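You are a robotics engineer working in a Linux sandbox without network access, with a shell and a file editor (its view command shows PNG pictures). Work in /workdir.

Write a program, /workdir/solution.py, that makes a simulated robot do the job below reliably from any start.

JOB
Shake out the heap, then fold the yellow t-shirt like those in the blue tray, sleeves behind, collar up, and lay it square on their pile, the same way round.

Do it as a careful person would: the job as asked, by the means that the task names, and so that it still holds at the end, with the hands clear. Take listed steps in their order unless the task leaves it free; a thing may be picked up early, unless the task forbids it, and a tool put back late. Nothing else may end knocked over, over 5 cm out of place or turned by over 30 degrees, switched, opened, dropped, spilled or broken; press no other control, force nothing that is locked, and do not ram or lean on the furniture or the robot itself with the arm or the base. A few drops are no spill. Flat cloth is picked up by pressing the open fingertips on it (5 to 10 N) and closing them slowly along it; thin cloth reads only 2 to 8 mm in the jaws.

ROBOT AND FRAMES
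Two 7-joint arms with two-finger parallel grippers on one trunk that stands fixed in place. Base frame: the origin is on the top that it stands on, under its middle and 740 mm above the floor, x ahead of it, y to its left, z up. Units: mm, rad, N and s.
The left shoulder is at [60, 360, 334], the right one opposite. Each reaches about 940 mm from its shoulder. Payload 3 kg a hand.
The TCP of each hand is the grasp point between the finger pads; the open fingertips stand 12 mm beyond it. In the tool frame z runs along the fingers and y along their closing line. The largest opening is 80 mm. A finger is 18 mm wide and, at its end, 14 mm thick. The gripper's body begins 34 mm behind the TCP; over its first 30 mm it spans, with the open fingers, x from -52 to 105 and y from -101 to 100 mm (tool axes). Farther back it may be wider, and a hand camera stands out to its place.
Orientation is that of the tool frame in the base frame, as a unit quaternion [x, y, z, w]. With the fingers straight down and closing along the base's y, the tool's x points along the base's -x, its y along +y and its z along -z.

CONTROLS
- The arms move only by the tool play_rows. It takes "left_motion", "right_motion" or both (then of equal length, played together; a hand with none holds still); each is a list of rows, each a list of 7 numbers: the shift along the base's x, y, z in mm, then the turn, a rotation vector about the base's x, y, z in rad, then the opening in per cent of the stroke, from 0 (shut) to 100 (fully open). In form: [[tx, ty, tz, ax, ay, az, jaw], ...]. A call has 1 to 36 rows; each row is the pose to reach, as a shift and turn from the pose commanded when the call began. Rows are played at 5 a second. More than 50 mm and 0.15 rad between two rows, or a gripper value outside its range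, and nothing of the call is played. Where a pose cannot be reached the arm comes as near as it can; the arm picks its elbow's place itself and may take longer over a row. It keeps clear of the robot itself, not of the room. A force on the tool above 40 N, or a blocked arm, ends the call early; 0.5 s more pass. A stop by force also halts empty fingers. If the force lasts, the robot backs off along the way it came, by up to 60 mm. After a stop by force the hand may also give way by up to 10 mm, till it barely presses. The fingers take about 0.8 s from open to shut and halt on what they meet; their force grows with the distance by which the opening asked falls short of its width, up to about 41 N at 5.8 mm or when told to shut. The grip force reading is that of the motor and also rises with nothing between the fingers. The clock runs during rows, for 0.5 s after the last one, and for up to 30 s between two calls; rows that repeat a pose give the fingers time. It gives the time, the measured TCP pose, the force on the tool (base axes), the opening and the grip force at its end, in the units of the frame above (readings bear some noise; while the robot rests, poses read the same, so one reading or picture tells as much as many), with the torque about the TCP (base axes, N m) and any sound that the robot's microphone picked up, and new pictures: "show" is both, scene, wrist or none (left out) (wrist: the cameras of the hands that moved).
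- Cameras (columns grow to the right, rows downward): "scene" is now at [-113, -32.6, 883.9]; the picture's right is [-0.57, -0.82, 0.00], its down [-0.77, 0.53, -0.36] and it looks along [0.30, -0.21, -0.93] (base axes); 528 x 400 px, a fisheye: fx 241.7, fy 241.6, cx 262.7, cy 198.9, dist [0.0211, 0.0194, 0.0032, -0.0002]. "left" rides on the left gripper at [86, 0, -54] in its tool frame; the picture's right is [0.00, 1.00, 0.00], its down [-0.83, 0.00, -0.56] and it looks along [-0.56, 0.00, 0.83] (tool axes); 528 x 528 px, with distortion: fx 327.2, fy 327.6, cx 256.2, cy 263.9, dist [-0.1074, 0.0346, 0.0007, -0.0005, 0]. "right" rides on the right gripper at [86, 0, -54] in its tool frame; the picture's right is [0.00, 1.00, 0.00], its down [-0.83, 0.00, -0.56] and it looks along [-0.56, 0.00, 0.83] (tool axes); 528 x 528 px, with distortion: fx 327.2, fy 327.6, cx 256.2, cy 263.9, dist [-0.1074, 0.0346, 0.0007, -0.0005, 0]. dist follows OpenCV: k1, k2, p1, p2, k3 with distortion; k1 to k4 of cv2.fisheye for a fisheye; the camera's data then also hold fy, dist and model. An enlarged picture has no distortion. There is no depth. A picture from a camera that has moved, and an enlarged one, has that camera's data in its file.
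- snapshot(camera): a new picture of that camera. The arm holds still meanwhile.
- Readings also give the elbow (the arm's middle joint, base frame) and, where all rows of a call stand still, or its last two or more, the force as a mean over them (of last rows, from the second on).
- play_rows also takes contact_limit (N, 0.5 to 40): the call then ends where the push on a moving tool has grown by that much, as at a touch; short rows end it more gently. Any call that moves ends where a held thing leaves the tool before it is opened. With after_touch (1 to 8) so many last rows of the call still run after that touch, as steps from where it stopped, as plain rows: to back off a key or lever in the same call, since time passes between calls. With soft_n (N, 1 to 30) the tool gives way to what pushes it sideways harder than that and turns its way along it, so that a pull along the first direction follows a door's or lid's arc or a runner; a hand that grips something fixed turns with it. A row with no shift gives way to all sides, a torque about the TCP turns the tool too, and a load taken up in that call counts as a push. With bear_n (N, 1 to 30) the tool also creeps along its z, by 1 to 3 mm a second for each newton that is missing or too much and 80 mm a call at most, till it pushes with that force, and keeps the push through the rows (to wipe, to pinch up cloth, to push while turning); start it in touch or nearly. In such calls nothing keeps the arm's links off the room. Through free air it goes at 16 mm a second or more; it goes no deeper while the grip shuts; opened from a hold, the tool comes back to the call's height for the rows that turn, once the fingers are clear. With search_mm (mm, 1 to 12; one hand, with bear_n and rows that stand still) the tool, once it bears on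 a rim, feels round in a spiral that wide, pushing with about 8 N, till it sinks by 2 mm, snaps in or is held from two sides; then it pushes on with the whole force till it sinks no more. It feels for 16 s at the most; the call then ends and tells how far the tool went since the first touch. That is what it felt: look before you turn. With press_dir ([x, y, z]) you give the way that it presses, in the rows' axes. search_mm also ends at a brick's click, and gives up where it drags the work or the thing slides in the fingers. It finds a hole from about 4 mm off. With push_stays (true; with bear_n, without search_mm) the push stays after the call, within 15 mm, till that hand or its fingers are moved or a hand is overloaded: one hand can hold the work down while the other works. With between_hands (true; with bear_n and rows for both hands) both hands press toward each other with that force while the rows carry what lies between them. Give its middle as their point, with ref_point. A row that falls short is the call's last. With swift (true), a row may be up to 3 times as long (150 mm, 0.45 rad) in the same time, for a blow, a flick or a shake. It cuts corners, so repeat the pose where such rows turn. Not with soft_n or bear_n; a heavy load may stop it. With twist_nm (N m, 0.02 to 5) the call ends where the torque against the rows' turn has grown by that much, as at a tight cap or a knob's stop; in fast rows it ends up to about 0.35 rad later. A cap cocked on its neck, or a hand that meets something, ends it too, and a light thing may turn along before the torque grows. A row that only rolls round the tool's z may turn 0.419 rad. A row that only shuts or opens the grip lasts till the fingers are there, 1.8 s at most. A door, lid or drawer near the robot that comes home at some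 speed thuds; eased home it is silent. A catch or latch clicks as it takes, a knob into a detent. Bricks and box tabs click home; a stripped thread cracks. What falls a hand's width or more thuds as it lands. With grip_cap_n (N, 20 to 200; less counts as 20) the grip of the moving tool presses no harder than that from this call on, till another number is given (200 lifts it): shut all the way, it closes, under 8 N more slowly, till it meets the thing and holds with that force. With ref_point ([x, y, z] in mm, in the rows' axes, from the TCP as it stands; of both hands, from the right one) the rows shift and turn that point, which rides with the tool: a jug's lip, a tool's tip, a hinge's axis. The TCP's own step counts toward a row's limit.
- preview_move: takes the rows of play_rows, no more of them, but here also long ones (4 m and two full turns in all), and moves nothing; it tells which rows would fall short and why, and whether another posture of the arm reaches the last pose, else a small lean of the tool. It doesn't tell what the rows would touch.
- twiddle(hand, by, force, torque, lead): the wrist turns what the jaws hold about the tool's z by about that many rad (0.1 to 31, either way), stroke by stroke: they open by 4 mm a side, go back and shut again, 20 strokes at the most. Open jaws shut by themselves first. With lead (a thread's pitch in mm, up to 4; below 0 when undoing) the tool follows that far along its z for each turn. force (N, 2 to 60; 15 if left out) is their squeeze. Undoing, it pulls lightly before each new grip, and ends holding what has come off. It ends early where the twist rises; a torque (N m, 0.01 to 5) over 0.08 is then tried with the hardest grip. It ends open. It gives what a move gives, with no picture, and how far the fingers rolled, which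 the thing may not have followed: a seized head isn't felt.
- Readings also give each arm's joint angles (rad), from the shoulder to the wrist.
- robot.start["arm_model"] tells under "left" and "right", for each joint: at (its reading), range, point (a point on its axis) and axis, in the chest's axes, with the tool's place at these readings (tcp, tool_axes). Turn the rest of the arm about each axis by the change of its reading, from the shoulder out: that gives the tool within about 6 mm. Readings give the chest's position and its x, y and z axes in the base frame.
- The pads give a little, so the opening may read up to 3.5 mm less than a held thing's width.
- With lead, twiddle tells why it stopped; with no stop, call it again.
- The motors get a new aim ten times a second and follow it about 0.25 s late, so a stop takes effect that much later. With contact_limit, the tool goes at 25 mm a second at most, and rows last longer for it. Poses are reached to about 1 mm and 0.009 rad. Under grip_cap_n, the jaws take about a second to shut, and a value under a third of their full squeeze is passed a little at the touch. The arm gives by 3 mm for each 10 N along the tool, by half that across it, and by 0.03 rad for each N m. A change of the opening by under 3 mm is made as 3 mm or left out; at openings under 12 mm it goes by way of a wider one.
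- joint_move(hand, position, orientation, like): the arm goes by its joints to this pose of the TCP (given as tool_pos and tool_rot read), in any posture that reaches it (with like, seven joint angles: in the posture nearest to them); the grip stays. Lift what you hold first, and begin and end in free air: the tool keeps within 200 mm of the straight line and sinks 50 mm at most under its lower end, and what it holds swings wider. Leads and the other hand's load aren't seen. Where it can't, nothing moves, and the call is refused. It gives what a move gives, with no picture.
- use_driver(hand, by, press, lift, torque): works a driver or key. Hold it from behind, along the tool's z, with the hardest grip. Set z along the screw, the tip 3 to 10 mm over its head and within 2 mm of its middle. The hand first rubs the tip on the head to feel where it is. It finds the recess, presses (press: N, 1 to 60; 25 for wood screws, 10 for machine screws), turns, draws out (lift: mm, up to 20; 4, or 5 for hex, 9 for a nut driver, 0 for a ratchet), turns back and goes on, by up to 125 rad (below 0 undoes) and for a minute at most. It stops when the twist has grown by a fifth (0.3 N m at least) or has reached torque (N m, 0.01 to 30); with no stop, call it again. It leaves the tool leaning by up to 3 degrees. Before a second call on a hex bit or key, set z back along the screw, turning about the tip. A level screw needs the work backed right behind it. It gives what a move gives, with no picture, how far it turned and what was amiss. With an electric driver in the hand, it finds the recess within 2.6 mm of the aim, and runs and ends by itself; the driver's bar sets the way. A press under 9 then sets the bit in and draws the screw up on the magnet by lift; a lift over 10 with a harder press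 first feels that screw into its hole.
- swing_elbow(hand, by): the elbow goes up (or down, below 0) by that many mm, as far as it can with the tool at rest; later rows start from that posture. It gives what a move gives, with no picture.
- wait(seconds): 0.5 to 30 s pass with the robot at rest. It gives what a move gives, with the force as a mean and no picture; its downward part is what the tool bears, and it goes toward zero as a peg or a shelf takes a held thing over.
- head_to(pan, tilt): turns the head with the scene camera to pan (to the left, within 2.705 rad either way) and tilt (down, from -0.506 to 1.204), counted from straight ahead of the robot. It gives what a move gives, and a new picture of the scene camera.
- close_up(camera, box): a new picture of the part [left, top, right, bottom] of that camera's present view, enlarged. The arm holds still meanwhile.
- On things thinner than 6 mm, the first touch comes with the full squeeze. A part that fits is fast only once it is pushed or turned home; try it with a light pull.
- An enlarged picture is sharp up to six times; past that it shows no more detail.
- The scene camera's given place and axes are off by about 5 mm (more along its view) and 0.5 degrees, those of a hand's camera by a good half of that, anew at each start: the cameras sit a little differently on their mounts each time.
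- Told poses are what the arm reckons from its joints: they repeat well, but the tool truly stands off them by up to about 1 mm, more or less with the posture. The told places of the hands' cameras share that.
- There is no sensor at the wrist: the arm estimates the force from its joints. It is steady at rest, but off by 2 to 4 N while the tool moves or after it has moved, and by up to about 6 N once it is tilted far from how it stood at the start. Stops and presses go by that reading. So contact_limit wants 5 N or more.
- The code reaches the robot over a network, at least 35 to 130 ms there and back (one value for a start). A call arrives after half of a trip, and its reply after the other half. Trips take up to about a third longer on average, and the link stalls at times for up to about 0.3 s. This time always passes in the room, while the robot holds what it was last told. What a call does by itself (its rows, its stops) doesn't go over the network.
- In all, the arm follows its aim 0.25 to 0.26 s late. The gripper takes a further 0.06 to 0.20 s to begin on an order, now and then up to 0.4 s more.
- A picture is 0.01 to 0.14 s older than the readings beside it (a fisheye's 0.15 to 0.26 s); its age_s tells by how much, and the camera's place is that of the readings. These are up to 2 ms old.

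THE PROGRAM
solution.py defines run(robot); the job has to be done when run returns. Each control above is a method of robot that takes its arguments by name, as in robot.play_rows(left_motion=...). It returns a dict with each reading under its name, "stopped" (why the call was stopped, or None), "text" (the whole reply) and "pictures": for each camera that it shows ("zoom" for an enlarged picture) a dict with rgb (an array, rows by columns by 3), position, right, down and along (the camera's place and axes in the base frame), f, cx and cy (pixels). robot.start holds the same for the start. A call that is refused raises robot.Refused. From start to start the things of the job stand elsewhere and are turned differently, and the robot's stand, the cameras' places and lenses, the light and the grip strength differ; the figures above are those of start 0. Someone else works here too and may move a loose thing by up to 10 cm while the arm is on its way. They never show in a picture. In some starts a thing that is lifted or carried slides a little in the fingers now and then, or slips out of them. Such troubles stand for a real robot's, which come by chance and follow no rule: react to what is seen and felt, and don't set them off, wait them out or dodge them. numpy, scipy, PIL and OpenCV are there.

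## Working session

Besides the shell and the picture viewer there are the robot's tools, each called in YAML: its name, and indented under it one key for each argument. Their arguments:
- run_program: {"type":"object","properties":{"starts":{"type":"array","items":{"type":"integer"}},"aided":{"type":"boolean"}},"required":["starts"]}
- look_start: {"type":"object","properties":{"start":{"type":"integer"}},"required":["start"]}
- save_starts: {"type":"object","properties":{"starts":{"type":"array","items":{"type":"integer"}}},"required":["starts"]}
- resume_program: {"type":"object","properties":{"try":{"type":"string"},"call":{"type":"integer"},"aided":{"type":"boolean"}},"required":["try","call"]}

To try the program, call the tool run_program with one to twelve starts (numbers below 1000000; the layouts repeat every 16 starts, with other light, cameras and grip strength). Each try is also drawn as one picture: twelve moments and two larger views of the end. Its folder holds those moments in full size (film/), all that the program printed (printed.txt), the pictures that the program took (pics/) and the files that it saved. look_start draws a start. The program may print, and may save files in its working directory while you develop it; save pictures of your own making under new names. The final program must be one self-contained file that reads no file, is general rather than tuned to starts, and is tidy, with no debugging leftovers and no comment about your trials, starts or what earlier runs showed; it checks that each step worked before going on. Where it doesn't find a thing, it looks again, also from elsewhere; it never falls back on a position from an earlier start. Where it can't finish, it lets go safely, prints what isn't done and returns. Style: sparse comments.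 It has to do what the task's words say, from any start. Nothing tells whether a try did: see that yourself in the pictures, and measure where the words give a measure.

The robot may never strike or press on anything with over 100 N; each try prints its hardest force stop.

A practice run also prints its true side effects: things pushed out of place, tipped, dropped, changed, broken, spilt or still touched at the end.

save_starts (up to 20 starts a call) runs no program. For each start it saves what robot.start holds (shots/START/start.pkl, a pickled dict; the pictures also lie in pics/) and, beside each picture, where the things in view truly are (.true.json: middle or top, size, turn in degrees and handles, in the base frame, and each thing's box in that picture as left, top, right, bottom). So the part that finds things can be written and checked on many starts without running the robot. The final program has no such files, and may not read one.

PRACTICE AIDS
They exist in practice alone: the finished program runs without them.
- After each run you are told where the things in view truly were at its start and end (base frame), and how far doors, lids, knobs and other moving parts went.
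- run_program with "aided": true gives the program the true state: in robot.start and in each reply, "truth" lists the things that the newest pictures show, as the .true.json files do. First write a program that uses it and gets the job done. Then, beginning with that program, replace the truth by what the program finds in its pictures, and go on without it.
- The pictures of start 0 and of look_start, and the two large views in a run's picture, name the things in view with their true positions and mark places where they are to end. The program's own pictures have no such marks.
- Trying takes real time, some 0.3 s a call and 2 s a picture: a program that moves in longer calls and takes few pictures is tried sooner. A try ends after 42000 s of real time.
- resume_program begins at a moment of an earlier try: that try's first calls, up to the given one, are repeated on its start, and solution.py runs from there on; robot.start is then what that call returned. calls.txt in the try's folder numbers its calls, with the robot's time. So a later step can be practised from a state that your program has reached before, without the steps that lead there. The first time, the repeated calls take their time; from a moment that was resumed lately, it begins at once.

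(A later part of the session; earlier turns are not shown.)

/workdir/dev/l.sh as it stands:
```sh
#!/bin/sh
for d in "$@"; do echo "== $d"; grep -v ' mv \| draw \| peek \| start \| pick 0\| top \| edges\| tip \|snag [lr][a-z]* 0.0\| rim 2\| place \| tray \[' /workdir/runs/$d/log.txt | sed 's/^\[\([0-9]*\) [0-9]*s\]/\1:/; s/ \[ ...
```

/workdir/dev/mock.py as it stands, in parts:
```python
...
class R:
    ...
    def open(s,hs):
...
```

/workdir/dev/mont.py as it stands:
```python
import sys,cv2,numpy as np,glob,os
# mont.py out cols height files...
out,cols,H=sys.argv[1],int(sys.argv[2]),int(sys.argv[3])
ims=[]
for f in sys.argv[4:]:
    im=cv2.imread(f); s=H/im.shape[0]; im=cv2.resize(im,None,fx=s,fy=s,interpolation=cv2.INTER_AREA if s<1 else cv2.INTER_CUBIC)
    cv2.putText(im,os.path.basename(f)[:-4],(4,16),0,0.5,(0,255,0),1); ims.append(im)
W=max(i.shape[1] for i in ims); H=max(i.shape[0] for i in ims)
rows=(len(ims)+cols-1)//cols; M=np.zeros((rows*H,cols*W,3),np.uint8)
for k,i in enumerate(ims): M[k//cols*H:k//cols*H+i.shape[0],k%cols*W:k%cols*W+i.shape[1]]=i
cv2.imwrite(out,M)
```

View /workdir/view/m.png

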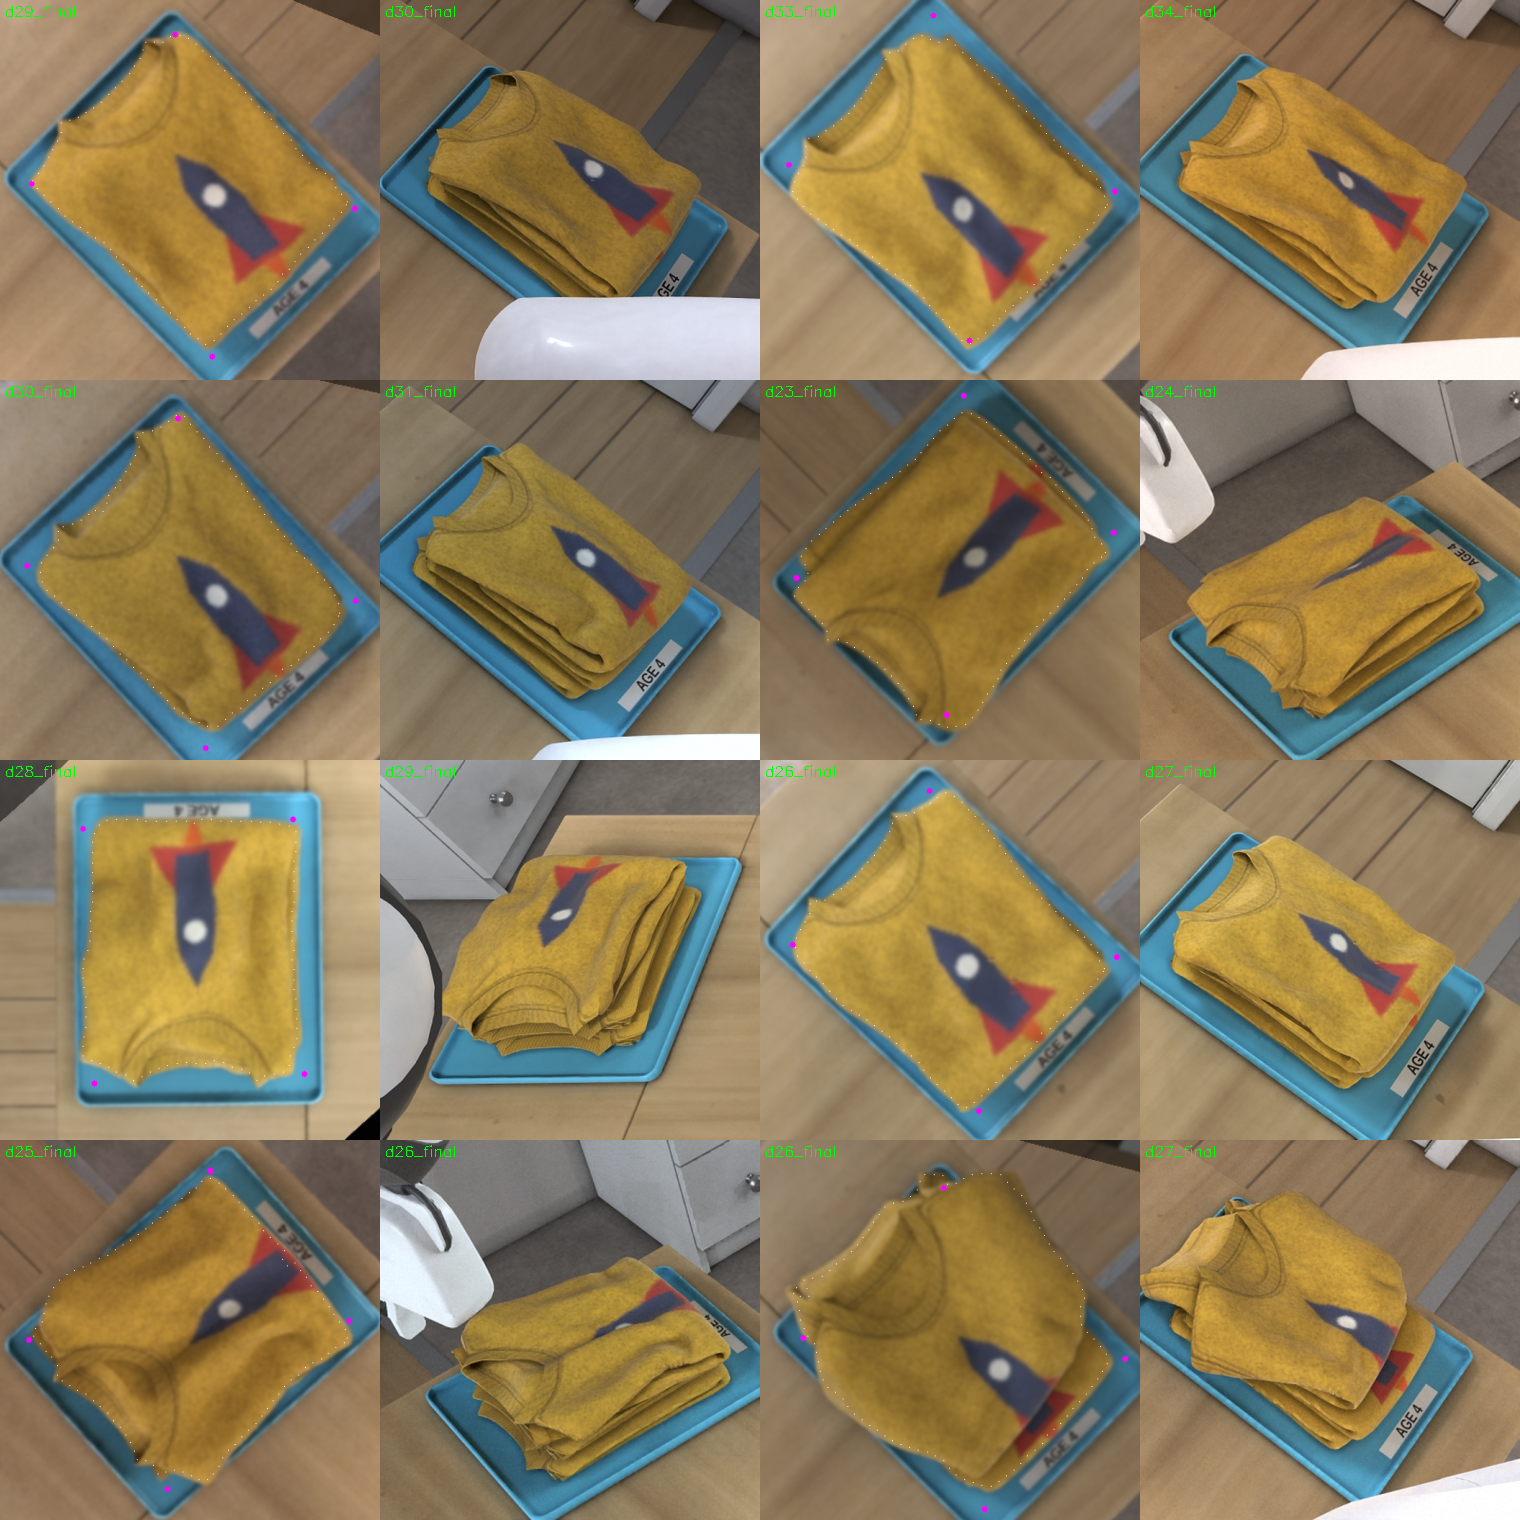

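```bash
cd /workdir && N=200 W=130 dev/l.sh 027_start81 027_start82
```

```text
== 027_start81
6: pile [ 480. -512.] 47 [183. 225.] 0 |11: A 29276 False None yoke 0.35/0.51 []|11: grips []|11: set NONE of 0|14: set 0 of 4 False|29: length 443|40: A 90084 False None yoke 0.59/0.69 ['6.3/345', '9.2/251']|40: grips ['side 10.5', 'side 13.4', 'side 15.1', 'side 16.0']|43: set 0 of 4 False|46: gaps [3.9, 2.8]|55: laid side|59: A 126800 False match 0.52 short 64 sleeves 220 yoke 0.73/0.84 ['4.8/344', '6.1/319']|59: grips ['shoulders 0.0', 'side 14.1', 'side 14.2', 'side 16.8']|62: set 0 of 4 False|65: gaps [2.6, 3.0]|67: face 0|68: PV l (row 10: joint 1 at its end (1 is at the shoulder); short by 47.0 mm and 0.0 rad; another posture of the arm reaches th|69: PV r (row 11: joint 1 at its end (1 is at the shoulder); short by 74.0 mm and 0.0 rad; another posture of the arm reaches th|70: pick 2 of 10|77: laid shoulders|79: A 147452 False match 0.93 short 5 sleeves 246 yoke 0.86/0.86 ['0.2/308', '5.6/328']|79: effort 961 slide 0|80: effort 3552 slide 0|85: set 0 of 2 False|88: gaps [2.3, 3.1]|92: half -36.0 -9.0 11.0 intact 3.0 v -436.0 5.0 [1. 0.] 0|92: effort 1112 slide 0|95: set 0 of 2 False|98: gaps [2.4, 3.7]|102: strip [206. 437.] 0.85|102: profile [(-84, 83), (-89, 83), (-90, 84), (-92, 86), (-98, 90), (-102, 93)] v -434 2|102: effort 16261 slide 30|105: set 0 of 6 False|108: gaps [3.7, 3.9]|113: pile [ 480. -512.] 47 [184. 223.] 0 |116: parcel [201. 223.] 0.87 [ -5. -23.] at [370. 18.] 148 2612|116: plans [(9235, 'park', 440, 110, 88), (9624, 'park', 440, 110, -151), (9780, 'park', 380, 80, 73), (10716, 'park', 410, 110, -|119: set 0 of 1 False|119: move park [440. 110.] 88|122: gaps [6.3, 7.7]|124: r (row 14: the arm would meet the other arm; short by 24.0 mm and 0.07 rad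)|124: SB a pose was out of reach|137: pile [ 480. -512.] 47 [184. 223.] 1 |142: parcel [180. 174.] 0.75 [-13. -30.] at [417. -41.] 107 892|142: REJECTED parcel|142: A 23692 True None yoke 0.26/0.38 []|142: grips []|142: set NONE of 0|145: set 0 of 5 False|148: gaps [4.7]|169: length 405|180: A 76004 True None yoke 0.56/0.68 ['4.4/344', '7.5/325']|180: grips ['side 8.5', 'side 14.2', 'side 15.1', 'side 15.7']|185: set 0 of 4 False|188: gaps [2.6, 2.2]|197: laid side|200: A 145008 True match 0.77 short 23 sleeves 238 yoke 0.71/0.71 ['1.1/283', '6.2/349']|200: grips ['shoulders 0.0', 'hem 6.0', 'side 15.1', 'side 15.1']|203: set 0 of 4 False|206: gaps [2.6, 3.3]|208: face 0|209: PV l (row 10: joint 1 at its end (1 is at the shoulder); short by 49.0 mm and 0.0 rad; another posture of the arm reaches t|210: PV r (row 11: joint 1, 2 at its end (1 is at the shoulder); short by 74.0 mm and 0.0 rad; another posture of the arm reache|211: pick 2 of 10|218: laid shoulders|220: A 146548 False match 0.85 short 9 sleeves 228 yoke 0.77/0.79 ['0.7/307', '6.8/334']|220: effort 847 slide 0|221: effort 3326 slide 0|226: set 0 of 2 False|229: gaps [2.5, 2.8]|233: half -18.0 -8.0 7.0 intact 7.0 v -434.0 9.0 [-1. 1.] 0|233: effort 881 slide 0|236: set 0 of 2 False|239: gaps [2.8, 2.0]|243: strip [195. 446.] 0.88|243: profile [(-90, 84), (-93, 83), (-94, 83), (-95, 86), (-97, 88), (-90, 93)] v -433 6|243: effort 15162 slide 0|246: set 0 of 6 False|249: gaps [2.8, 3.1]|254: pile [ 480. -512.] 47 [184. 223.] 0 |257: parcel [200. 209.] 0.92 [-10. -35.] at [368. 18.] 148 1856|257: plans [(9249, 'park', 440, 110, 88), (9627, 'park', 440, 110, -151), (9791, 'park', 380, 80, 73), (10720, 'park', 410, 110, -|261: set 0 of 1 False|261: move park [440. 110.] 88|264: gaps [6.0, 8.0]|266: r (row 14: the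 arm would meet the other arm; short by 21.0 mm and 0.07 rad)|266: SB a pose was out of reach|271: QUIT|
== 027_start82
6: pile [752. 452.] 137 [182. 223.] 0 |10: A 27772 False None yoke 0.34/0.51 []|10: grips []|10: set NONE of 0|13: set 0 of 4 False|35: length 449|48: A 62588 True None yoke 0.48/0.55 ['3.6/315', '10.6/230']|48: grips ['side 7.6', 'side 14.6']|52: set 0 of 2 False|55: gaps [4.0, 4.5]|64: laid side|68: A 118976 True match 0.50 short 68 sleeves 239 yoke 0.85/0.93 ['6.8/284', '12.5/313']|68: grips ['shoulders 4.1', 'side 16.5']|69: PV l (row 5: the arm would meet the other arm; short by 49.0 mm and 0.087 rad; another posture of the arm reaches the last p|74: set 1 of 2 False|77: gaps [2.5, 2.0]|86: laid side|89: A 124680 True match 0.49 short 45 sleeves 205 yoke 0.77/0.91 ['6.3/297', '12.5/225']|89: grips ['shoulders 3.3', 'side 15.2', 'side 21.3']|93: set 0 of 3 False|96: gaps [2.5, 2.8]|98: face 0|106: laid shoulders|110: A 138084 False match 0.76 short 15 sleeves 214 yoke 0.69/0.81 ['3.3/293', '5.4/331']|110: grips ['hem 11.8', 'shoulders 12.0', 'side 14.6', 'side 15.0']|112: REFUSED joint_move it found no way there; nothing moved|114: set 0 of 4 False|117: gaps [2.5, 4.0]|118: r (row 5: the arm would meet the other arm; short by 53.0 mm and 0.122 rad)|118: SB a pose was out of reach|133: A 31400 False None yoke 0.33/0.48 []|133: grips []|133: set NONE of 0|137: set 0 of 6 False|140: gaps [2.5]|155: length 374|163: length 434|175: A 68024 False None yoke 0.37/0.53 ['4.6/274', '10.1/240']|175: grips ['side 8.6', 'side 14.1']|179: set 0 of 2 False|182: gaps [4.0, 4.0]|191: laid side|195: A 100580 True match 0.39 short 57 sleeves 142 yoke 0.49/0.67 ['2.2/281']|195: grips ['hem 7.1']|196: PV r (row 4: the arm would meet the other arm; short by 38.0 mm and 0.105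 rad; another posture of the arm reaches the last |199: PV r (row 5: the arm would meet the other arm; short by 29.0 mm and 0.087 rad; another posture of the arm reaches the last |199: set NONE of 1|202: set 0 of 6 False|205: gaps [5.5]|219: length 441|230: A 88180 True None yoke 0.72/0.94 ['4.6/340']|230: grips ['shoulders 2.4', 'side 8.7']|233: set 0 of 2 False|236: gaps [4.0, 4.2]|238: face 2900|246: laid shoulders|249: A 122768 False match 0.52 short 63 sleeves 200 yoke 0.39/0.44 ['0.3/317', '3.8/345']|249: grips ['hem 2.3', 'side 8.7', 'side 12.4', 'hem 15.0']|253: set 0 of 4 False|256: gaps [3.5, 3.2]|258: face 0|266: laid hem|269: A 138316 False match 0.86 short 7 sleeves 198 yoke 0.73/0.94 ['0.3/320', '4.7/351']|269: effort 0 slide 0|270: effort 13050 slide 0|275: set 0 of 2 False|278: gaps [2.5, 3.5]|283: half -9.0 -1.0 2.0 intact 3.0 v -434.0 5.0 [1. 1.] 1|283: effort 0 slide 0|286: set 0 of 2 False|289: gaps [3.8, 4.2]|293: strip [182. 440.] 0.94|293: profile [(-82, 95), (-84, 96), (-84, 94), (-84, 95), (-81, 94), (-78, 89)] v -434 4|293: effort 25466 slide 60|294: PV l (row 14: the arm would meet the other arm; short by 64.0 mm and 0.0 rad; another posture of the arm reaches the last p|296: REFUSED joint_move it found no way there; nothing moved|297: set 1 of 6 False|299: QUIT|
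```

```bash
cd /workdir && python3 dev/mont.py view/m.png 7 230 $(ls runs/027_start81/d*.png | grep -v "hang\|face\|edge") $(ls runs/027_start82/d*.png | grep -v "hang\|face\|edge\|held")
```

```text
(no output)
```

View /workdir/view/m.png

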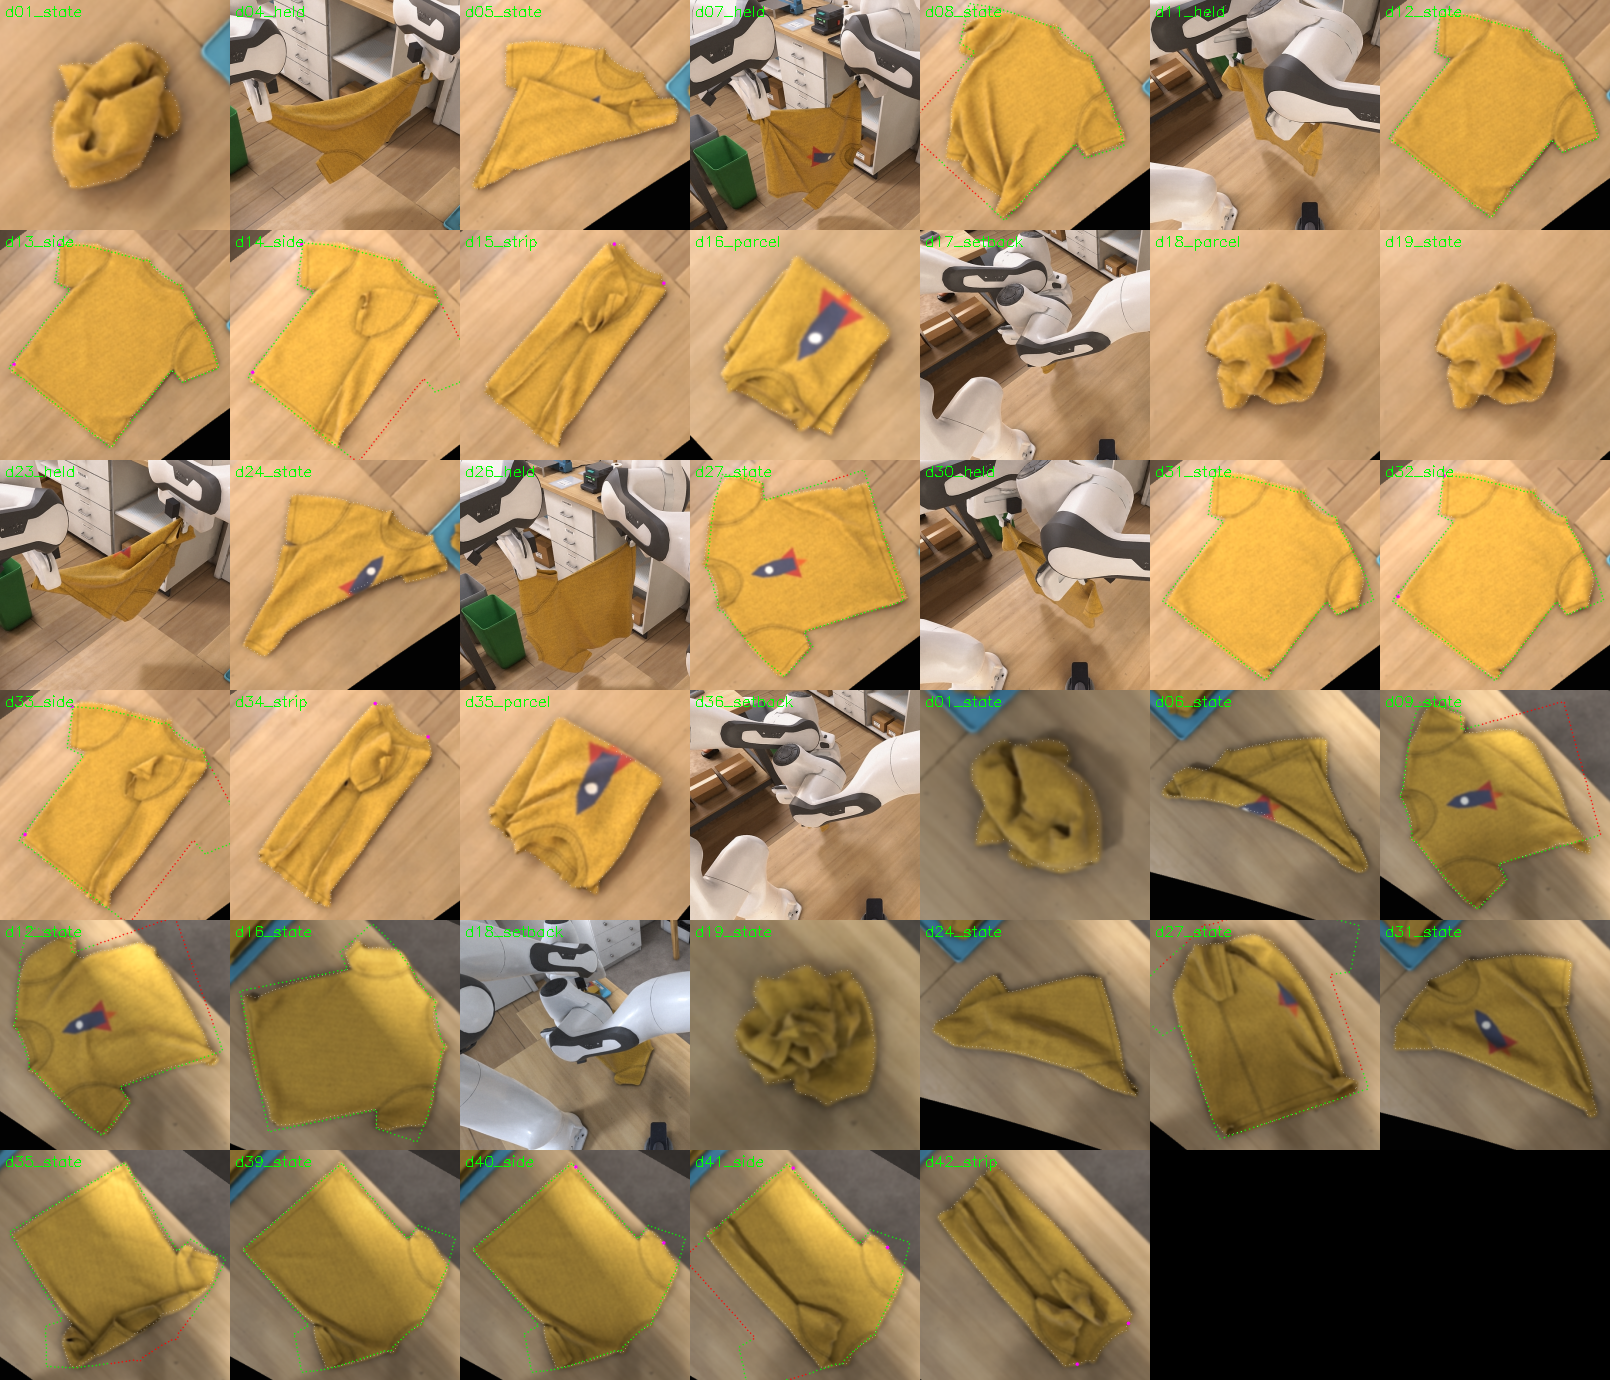

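```bash
cd /workdir && N=200 W=120 dev/l.sh 027_start79 027_start80; for x in "81 11[6-9]\|12[0-5]" "82 11[1-9]" "91 10[7-9]\|11[0-6]"; do set -- $x; grep "^\[\($2\) " runs/027_start$1/log.txt | grep " mv " | sed 's/ F\[[^]]*\]//g; s/, /,/g' | cut -c1-190; echo; done
```

```text
== 027_start79
8: pile [527. 112.] 132 [183. 222.] 1 |10: ASIDE [array([591., 40.]), array([ 394., -149.]), array([ 288., -251.])]|13: set 0 of 16 False|13: slide tray left 0 [ 551. -59. 20. -139.] [ 616. -127. 20. -139.]|22: set 0 of 16 False|22: slide tray right 34 [ 584. -125. 20. -49.] [ 387. -314. 20. -49.]|31: tray off [155. 7.] -1.0|34: set 0 of 16 False|34: slide tray right 0 [ 561. -196. 20. 40.] [ 449. -300. 20. 41.]|42: tray off [4. 1.] -1.1|45: A 25984 False None yoke 0.32/0.47 []|45: grips []|45: set NONE of 0|48: set 0 of 4 False|63: length 445|74: A 80216 False None yoke 0.61/0.73 ['5.0/304', '11.0/228']|74: grips ['shoulders 0.0', 'side 9.9', 'side 15.0', 'side 16.1']|78: set 0 of 4 False|81: gaps [4.2, 4.2]|83: face 0|91: laid shoulders|94: A 120840 False match 0.44 short 35 sleeves 220 yoke 0.63/0.75 ['1.9/288', '5.0/335']|94: grips ['hem 5.6', 'side 10.2', 'side 10.6', 'shoulders 12.1']|97: set 0 of 4 False|100: gaps [2.7, 3.0]|102: face 3076|110: laid hem|114: A 135064 False match 0.77 short 15 sleeves 185 yoke 0.57/0.76 ['0.6/305', '4.6/361']|114: grips ['side 11.7', 'side 11.8', 'side 15.4', 'side 15.6']|120: set 0 of 4 False|123: gaps [2.3, 2.3]|132: laid side|136: A 130900 True match 0.57 short 26 sleeves 207 yoke 0.63/0.85 ['0.6/294', '4.8/337']|136: grips ['shoulders 0.0', 'hem 5.5', 'side 15.4', 'side 17.8']|139: set 0 of 4 False|142: gaps [3.0, 3.0]|144: face 3208|152: laid shoulders|154: A 125740 False match 0.63 short 74 sleeves 235 yoke 0.39/0.44 ['0.4/310', '4.4/324']|154: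 grips ['hem 2.4', 'hem 8.6', 'side 10.1', 'side 12.8']|157: set 0 of 4 False|160: gaps [3.4, 3.0]|162: face 0|170: laid hem|173: A 137624 False match 0.81 short 21 sleeves 214 yoke 0.58/0.71 ['0.3/301', '4.4/351']|173: grips ['side 14.6', 'side 14.6', 'hem 15.5', 'hem 20.9']|178: set 0 of 4 False|181: gaps [1.9, 3.4]|190: laid side|193: A 128524 False match 0.49 short 40 sleeves 198 yoke 0.63/0.72 ['3.8/278', '5.1/269']|193: grips ['shoulders 0.0', 'hem 5.8', 'side 14.5', 'side 17.2']|199: set 0 of 4 False|202: gaps [2.7, 2.7]|204: face 0|212: laid shoulders|216: A 141048 False match 0.79 short 18 sleeves 233 yoke 0.79/0.86 ['3.3/296', '5.3/321']|216: effort 12011 slide 0|217: effort 138 slide 0|220: set 0 of 2 False|223: gaps [2.7, 2.7]|228: half -16.0 -6.0 0.0 intact 18.0 v -433.0 -1.0 [-2. 2.] 1|228: effort 12058 slide 0|232: set 0 of 2 False|235: gaps [1.9, 2.7]|240: strip [193. 432.] 0.88|240: profile [(-95, 82), (-96, 85), (-96, 86), (-94, 90), (-88, 95), (-97, 93)] v -435 -2|240: effort 31828 slide 30|243: set 0 of 6 False|246: gaps [5.3, 2.3]|252: pile [ 296. -241.] 142 [180. 219.] 0 |255: parcel [225. 210.] 0.82 [ -8. -13.] at [358. -32.] -116 2200|255: REJECTED parcel|255: A 38596 True None yoke 0.36/0.53 []|255: grips []|255: set NONE of 0|258: set 0 of 6 False|261: gaps [6.8]|275: length 457|287: A 87240 True None yoke 0.71/0.81 ['5.6/310', '9.7/324']|287: grips ['shoulders 0.0', 'side 11.8', 'side 13.7', 'side 15.2']|290: set 0 of 4 False|293: gaps [4.6, 4.2]|295: face 2900|303: laid shoulders|305: A 112800 False match 0.45 short 87 sleeves 193 yoke 0.45/0.56 ['1.9/303', '7.6/273']|305: grips ['hem 3.9', 'side 12.5', 'side 14.1', 'side 16.6']|308: set 0 of 4 False|311: gaps [3.4, 3.4]|313: face 0|314: QUIT|
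== 027_start80
7: pile [551. 159.] 137 [182. 221.] 0 |9: ASIDE [array([666., 39.]), array([ 450., -177.]), array([ 334., -294.])]|12: set 0 of 16 False|12: slide tray right 0 [558. -6. 20. -44.] [ 673. -122. 20. -44.]|21: set 0 of 16 False|21: slide tray right 0 [ 673. -122. 20. -44.] [ 458. -338. 20. -44.]|30: tray off [168. 0.] -0.4|33: set 0 of 16 False|33: slide tray right 0 [ 612. -208. 20. 46.] [ 496. -328. 20. 46.]|41: tray off [0. 6.] -0.7|44: A 26404 False None yoke 0.34/0.50 []|44: grips []|44: set NONE of 0|47: set 0 of 4 False|62: length 409|75: A 60848 False None yoke 0.48/0.70 ['12.4/233', '17.9/382']|75: grips ['side 16.4', 'side 22.0']|78: set 0 of 2 False|81: gaps [2.3, 2.9]|90: laid side|92: A 86324 True None yoke 0.51/0.67 ['7.3/253', '7.8/365']|92: grips ['side 15.5', 'side 15.8', 'side 20.5']|96: set 0 of 3 False|99: gaps [3.8, 3.4]|108: laid side|111: A 86420 True None yoke 0.58/0.72 ['2.5/265']|111: grips ['side 10.8']|115: set 0 of 1 False|118: gaps [4.3, 4.0]|127: laid side|131: A 89028 True None yoke 0.57/0.71 ['1.5/275']|131: grips ['hem 4.2']|136: set 0 of 1 False|139: gaps [3.4, 4.0]|141: face 0|149: laid hem|151: A 90140 False None yoke 0.49/0.65 ['3.6/303', '4.5/338']|151: grips ['side 7.6', 'side 8.5', 'side 15.7']|154: set 0 of 3 False|157: gaps [4.3, 3.8]|166: laid side|169: A 88008 True None yoke 0.50/0.64 ['5.4/296']|169: grips ['side 13.7']|174: set 0 of 1 False|177: gaps [3.8, 3.6]|186: laid side|190: A 91768 True None yoke 0.54/0.70 ['3.5/275', '6.6/307']|190: grips ['side 12.0', 'side 14.7']|195: set 0 of 2 False|198: gaps [4.0, 4.3]|207: laid side|211: A 99244 True None yoke 0.56/0.72 ['1.6/278']|211: grips ['hem 4.7']|216: set 0 of 1 False|219: gaps [3.8, 4.1]|221: face 0|229: laid hem|231: A 94312 False None yoke 0.57/0.76 ['3.9/300',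 '6.0/329']|231: grips ['side 7.9', 'side 10.3']|234: set 0 of 5 False|237: gaps [6.5]|251: length 391|259: length 406|270: A 56140 False None yoke 0.37/0.43 ['3.8/278', '7.5/370']|270: grips ['side 7.8', 'side 11.6']|274: set 0 of 2 False|277: gaps [3.8, 3.4]|286: laid side|290: A 91068 True None yoke 0.50/0.65 ['1.8/282', '7.2/254']|290: grips ['hem 4.1', 'side 15.3']|295: set 0 of 2 False|298: gaps [4.3, 3.1]|300: face 0|305: QUIT|
[118 179s]   mv 4812 l [495,35,110] g46.8 q[0.4,0.5,0.2,2.0,0.1,1.0,-1.6] e(-207,-100) r [394,-93,109] g48.0 q[0.3,0.1,0.3,2.6,0.7,0.5,-1.0] e(-117,-61)
[120 180s]   mv 4844 l [494,36,26] g46.8 q[0.4,0.7,0.2,2.0,0.1,0.8,-1.6] e(-243,-116) r [395,-92,27] g48.0 q[0.3,0.4,0.4,2.5,0.8,0.3,-1.2] e(-186,-83)
[121 183s]   mv 4991 l [485,42,20] g18.1 q[0.4,0.6,0.2,2.0,0.1,0.8,-1.6] e(-242,-114) r [383,-86,20] g17.1 q[0.3,0.4,0.4,2.5,0.9,0.3,-1.2] e(-191,-88)
[122 185s]   mv 5109 l [483,41,24] g6.3 q[0.4,0.6,0.2,2.0,0.1,0.8,-1.6] e(-240,-113) r [383,-85,26] g7.7 q[0.3,0.4,0.4,2.5,0.9,0.3,-1.2] e(-186,-86)
[123 187s]   mv 5234 l [432,72,197] g6.0 q[0.3,-0.0,0.4,2.5,0.3,0.7,-1.7] e(-76,-46) r [336,-54,199] g7.4 q[1.0,-0.2,-0.2,2.8,-0.0,0.4,-0.2] e(-9,2)
[124 193s]   mv 5493 l [523,230,267] g5.4 q[1.8,-0.6,-1.5,2.2,-0.6,1.2,-2.4] e(14,147) r [356,232,266] g7.2 q[1.0,0.4,0.2,1.8,-0.3,0.9,1.3] e(-182,-166)

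[112 174s]   mv 4131 l [535,408,110] g35.5 q[0.3,0.2,-0.4,2.4,0.3,0.5,-3.3] e(-118,-15) r [277,348,110] g35.0 q[1.0,1.0,0.5,1.2,-0.5,1.1,1.3] e(-292,-269)
[113 176s]   mv 4137 r [277,347,109] g35.0 q[1.4,0.9,-0.1,1.3,0.1,1.0,1.0] e(-256,-290)
[115 177s]   mv 4164 l [535,407,18] g35.5 q[0.2,0.5,-0.2,2.4,0.6,0.3,-3.5] e(-171,-22) r [278,346,17] g35.0 q[1.3,1.1,-0.1,1.2,0.1,0.9,1.0] e(-273,-307)
[116 180s]   mv 4288 l [539,392,15] g6.0 q[0.2,0.5,-0.2,2.4,0.6,0.3,-3.4] e(-175,-26) r [281,333,16] g4.5 q[1.3,1.0,-0.1,1.3,0.1,0.9,1.0] e(-271,-303)
[117 181s]   mv 4340 l [538,392,20] g2.5 q[0.2,0.5,-0.2,2.4,0.5,0.4,-3.4] e(-173,-26) r [281,332,19] g4.0 q[1.3,1.0,-0.1,1.3,0.1,0.9,1.0] e(-270,-302)
[118 183s]   mv 4405 l [550,305,264] g2.5 q[0.5,-0.1,-0.4,2.3,-0.0,0.9,-2.6] e(-43,0) r [303,258,237] g4.0 q[1.3,0.4,-0.1,1.7,0.0,1.0,0.9] e(-187,-197)

[109 148s]   mv 3785 l [569,141,110] g42.9 q[0.6,0.4,-0.2,2.2,0.6,0.6,-1.5] e(-184,-91) r [592,0,109] g42.6 q[0.3,0.6,0.3,1.9,0.1,0.7,-1.3] e(-223,-88)
[111 150s]   mv 3807 l [571,141,21] g42.9 q[0.5,0.6,-0.1,2.1,0.7,0.4,-1.7] e(-231,-106) r [594,1,22] g42.6 q[0.3,0.8,0.3,1.8,0.1,0.5,-1.3] e(-257,-102)
[112 152s]   mv 3924 l [556,138,17] g9.6 q[0.5,0.6,-0.0,2.2,0.7,0.4,-1.7] e(-229,-106) r [580,-2,17] g10.9 q[0.3,0.8,0.3,1.9,0.1,0.5,-1.3] e(-254,-102)
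[113 154s]   mv 4004 l [554,137,21] g4.2 q[0.5,0.6,-0.0,2.2,0.7,0.4,-1.7] e(-227,-107) r [578,-2,21] g3.8 q[0.3,0.8,0.3,1.9,0.1,0.5,-1.3] e(-252,-99)
[114 158s]   mv 4221 l [334,101,89] g4.2 q[0.1,0.1,0.8,2.8,0.9,0.1,-1.5] e(-110,-65) r [354,-35,88] g3.8 q[0.3,0.2,0.6,2.7,0.4,0.2,-1.3] e(-141,-77)
[116 159s]   mv 4302 l [334,101,93] g49.6 q[0.1,0.1,0.8,2.8,0.9,0.1,-1.4] e(-105,-65)
```

```bash
cd /workdir && python3 dev/mont.py view/m.png 8 200 $(ls runs/027_start79/d*.png | grep -v "hang\|face\|edge\|held") $(ls runs/027_start80/d*.png | grep -v "hang\|face\|edge\|held")
```

```text
(no output)
```

View /workdir/view/m.png

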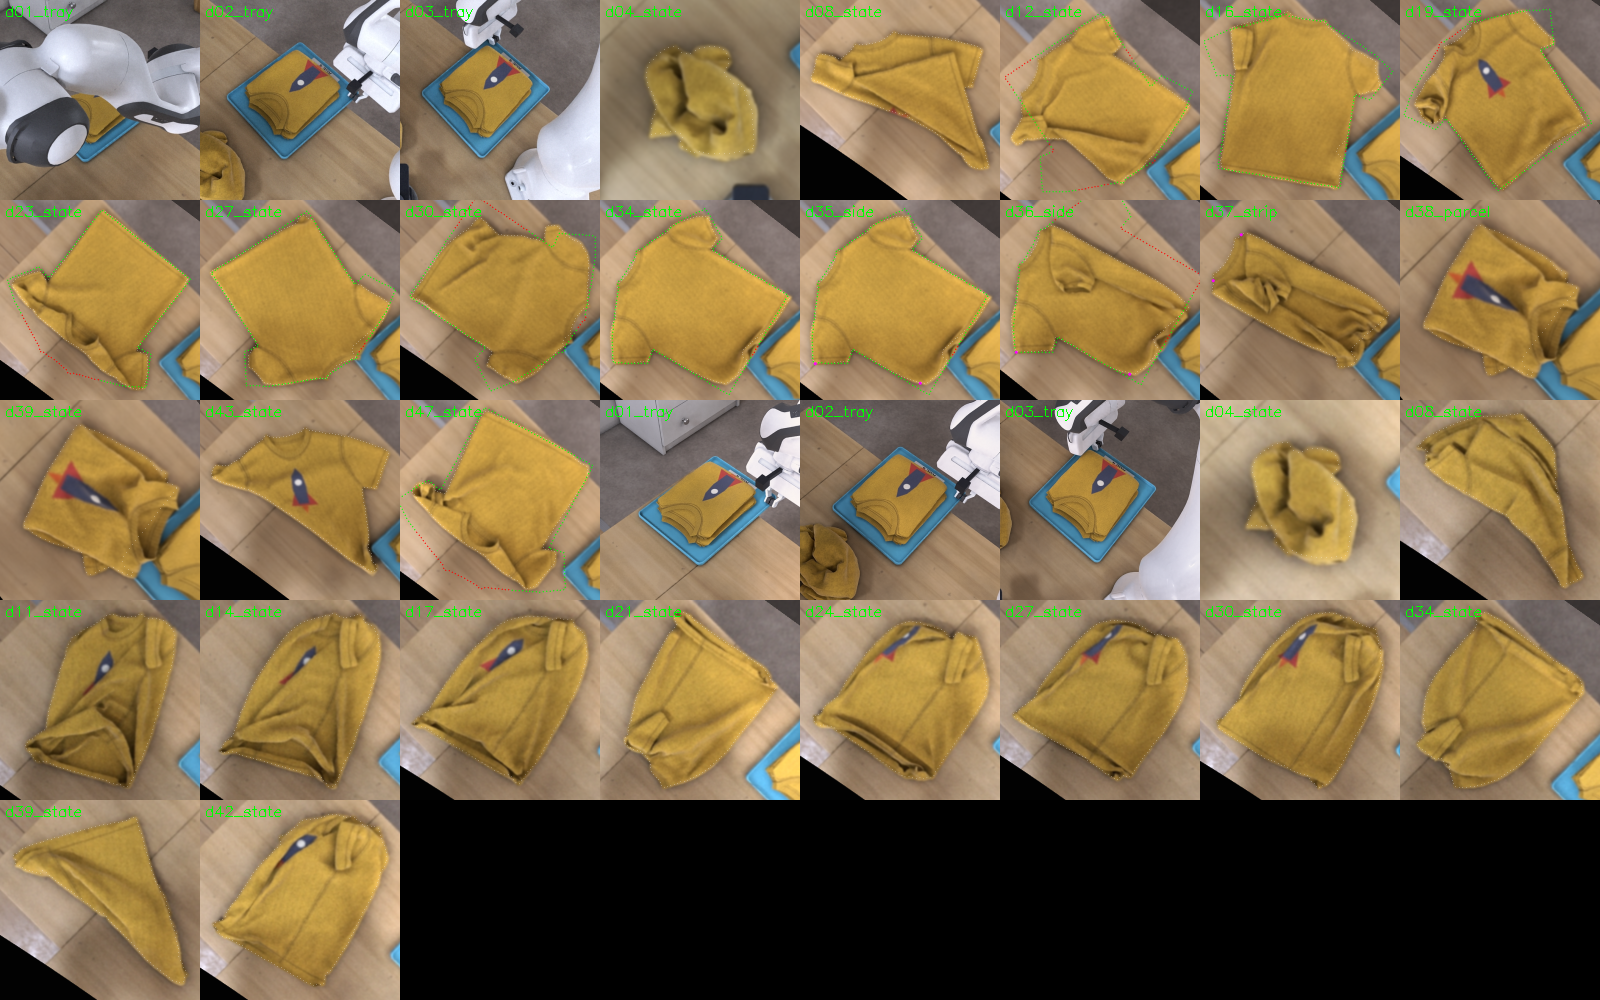

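```bash
cd /workdir && grep -h "peek.*hang\|peek.*held\| tip \|length" runs/027_start80/log.txt | cut -c1-260 | sed 's/corn=[^ ]* //; s/ \[(.*//' | head -24; python3 dev/mont.py view/m.png 6 270 $(ls runs/027_start80/d*.png | grep "hang\|held" | sed -n '1,4p;12,17p') $(ls runs/027_start82/d*.png | grep "hang\|held" | sed -n '7,14p')
```

```text
[52 63s] tip [586. -26. 441.]
[53 63s] peek 5 hang cent=[570,-55,600] own_=[[606,-39,468],[572,-51,502],[577,-114,607],[536,-18,444]] neck=[551,-127,644] top_=751
[60 77s] tip [543.  95. 333.]
[61 77s] peek 6 hang cent=[568,48,535] own_=[[579,63,699],[553,78,585],[550,71,297],[554,39,723]] neck=[538,68,469] top_=745
[62 81s] length 409
[67 88s] peek 7 held cent=[638,-43,317] own_=[[762,102,311],[677,-3,195],[474,-236,365],[730,108,373]] neck=[579,-78,286] top_=412
[86 114s] peek 10 held cent=[700,-34,274] own_=[[741,31,481],[696,-74,396],[736,-116,101],[677,34,184]] neck=[676,-39,91] top_=498
[104 141s] peek 13 held cent=[701,-43,275] own_=[[734,18,489],[685,-77,419],[742,-101,117],[658,21,163]] neck=[668,-72,94] top_=507
[123 171s] peek 16 held cent=[685,-46,293] own_=[[724,20,502],[666,-78,458],[712,-109,138],[651,17,181]] neck=[643,-71,110] top_=515
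[145 208s] peek 20 held cent=[279,198,282] own_=[[330,257,474],[270,168,464],[304,142,138],[231,261,157]] neck=[232,164,106] top_=498
[162 234s] peek 23 held cent=[671,-65,309] own_=[[720,-2,499],[673,-99,472],[683,-127,174],[624,-12,180]] neck=[611,-81,144] top_=523
[182 267s] peek 26 held cent=[694,-73,307] own_=[[723,6,479],[670,-89,478],[721,-142,187],[661,-18,167]] neck=[666,-113,139] top_=512
[203 301s] peek 29 held cent=[693,-48,292] own_=[[724,8,484],[662,-86,487],[719,-100,167],[670,16,152]] neck=[674,-81,111] top_=514
[225 337s] peek 33 held cent=[286,201,275] own_=[[321,260,453],[252,171,473],[298,157,147],[256,273,140]] neck=[262,156,92] top_=497
[241 358s] tip [550.  56. 326.]
[242 358s] peek 35 hang cent=[562,57,496] own_=[[582,52,704],[584,84,575],[554,67,362],[509,99,415]] neck=[539,71,313] top_=753
[249 368s] tip [582. -59. 351.]
[250 368s] peek 36 hang cent=[568,-62,574] own_=[[639,-59,370],[539,-142,397],[573,-55,702],[508,-91,547]] neck=[546,-64,720] top_=770
[251 371s] length 391
[257 378s] tip [584.  29. 337.]
[258 378s] peek 37 hang cent=[566,60,517] own_=[[575,64,715],[544,73,623],[572,75,387],[547,7,427]] neck=[567,55,321] top_=768
[259 382s] length 406
[264 390s] peek 38 held cent=[606,-65,328] own_=[[753,96,351],[732,57,270],[521,-167,352],[566,-88,212]] neck=[483,-216,386] top_=421
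[282 416s] peek 41 held cent=[695,-55,280] own_=[[724,4,502],[687,-89,493],[726,-109,135],[740,29,155]] neck=[644,-114,85] top_=506
```

View /workdir/view/m.png

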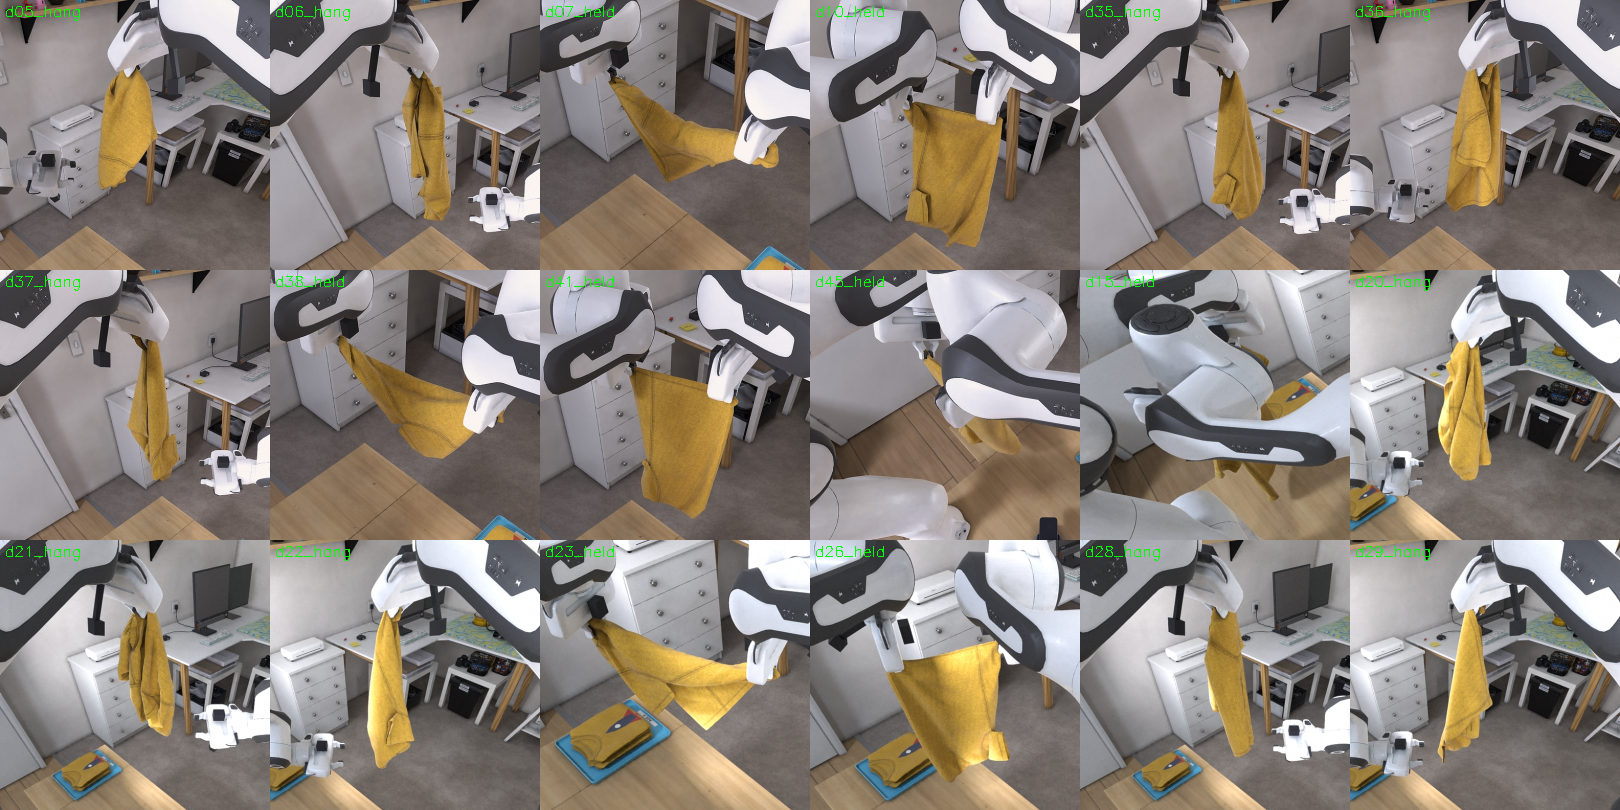

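```bash
cd /workdir && python3 - <<'EOF'
import glob,re
for d in sorted(glob.glob('runs/021_*')+glob.glob('runs/025_*')+glob.glob('runs/027_*')):
    out=[]
    for l in open(d+'/log.txt'):
        if m:=re.search(r'\] length (\d+)',l): out.append('L'+m[1])
        elif m:=re.search(r'shirt area (\d+) (\w)',l): out.append('%d%s'%(int(m[1])/1000,m[2].lower()))
        elif m:=re.search(r'\] laid (\w\w)',l): out.append(m[1].upper())
        elif re.search(r'\] half ',l): out.append('|')
        elif 'SETBACK' in l: out.append('!')
        elif m:=re.search(r'\] tip \[ *\S+ +\S+ +(\d+)',l):
            if len(out)==1: out.append('t'+m[1])
    print(d[5:].replace('_start','/'),' '.join(out[1:]))
EOF
```

```text
021/48 t357 L430 68f SI 109t HE 100t SI 114t SI 121t SI 126t ! 128t ! 128t SI 122t ! 124t ! 124t SI 112f !
021/49 t386 L443 48f SI 92t SH 123f SI 144f SH 145f | !
021/50 t382 L418 48f SI 123f HE 142f | 113f HE 134f ! 134f ! 134f SI 128t SH 130f HE 137f | ! ! !
021/51 t365 L448 73t SI 110t SH 139f |
021/52 t380 L422 94f SH 138f HE 148f | !
021/53 t370 L404 71t SI 137t SH 133f SI 145f SH 147f | ! ! ! 76f L392 L418 71f SI 128f SH 144f
021/55 t379 L413 55t ! 20f L490 111t SH 142f |
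021/57 t379 L431 75f SI 121f SH 148f |
021/58 t441 L412 72f SI 139f ! 139f ! 139f HE 132f SI 130f HE 136f SH 150f |
021/60 t372 L470 72f SI 103t HE 143f ! 108f SI 124f SH 142f | !
021/61 t398 L452 81f SI 115t SH 142f |
021/63 t406 L404 ! ! ! ! !
025/65 t371 L454 93f SH 149f |
025/66 t375 L446 86f SH 127f HE 135f SH 152f | 43t SI 77t SI 84f SH 147f | ! 37t L425 63t SI 123t
025/67 t370 ! 26f L422 73f SI 142t SH 135f | ! 35t L418 112t HE 141f |
025/68 t395 L402 53t ! 51t SI 119f SH 145f | ! ! 20t L426 88f SI 119t HE 133f SH 141f | ! !
025/69 t368 L445 88t SH 142f |
025/70 t359 L466 107t SH 129f HE 139f |
025/71 t373 L433 76t SI 96f HE 148f |
025/72 t381 L432 64f SI 135t SH 143f HE 140f |
025/73 t381 L419 52f SI 134f SH 141f | ! ! ! ! !
025/75 t376 L429 56t SI 67t SI 139t SH 142f HE 139f SH 144f | ! 38t L481 92f SH 125f SI 134t SH 140f |
025/77 ! 24f L364 L430 95t SH 142f |
025/78 t380 L454 86f SI 120t SH 148f |
027/76 t480 L444 82f SI 134t SH 122f HE 137f |
027/79 t395 L445 80f SH 120f HE 135f SI 130t SH 125f HE 137f SI 128f SH 141f | 38t L457 87t SH 112f
027/80 t441 L409 60f SI 86t SI 86t SI 89t HE 90f SI 88t SI 91t SI 99t HE 94f L391 L406 56f SI 91t
027/81 t382 L443 90f SI 126f SH 147f | ! 23t L405 76t SI 145t SH 146f | !
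027/82 t372 L449 62t SI 118t SI 124t SH 138f ! 31f L374 L434 68f SI 100t L441 88t SH 122f HE 138f |
027/83 t368 L470 82f SI 114t SI 118t HE 126f SH 137f |
027/84 t371 L429 81f SI 117t HE 126f SH 142f |
027/85 t372 L454 87f SH 126f HE 141f |
027/87 t385 L401 53t SI 112f SI 139t SH 139f |
027/88 t378 L422 88f SH 126f HE 132f |
027/89 t377 L438 63t SI 93f HE 141f |
027/91 t399 L426 82f SI 99f HE 150f | !
```

```bash
cd /workdir && python3 dev/mont.py view/m.png 9 215 $(for s in 89 91 85 88 84; do ls runs/027_start$s/d*.png | grep "side\|strip\|parcel\|carry" | tail -10 | awk '/parcel/{n++; if(n==3) next} {print}' | tail -9; done)
```

```text
(no output)
```

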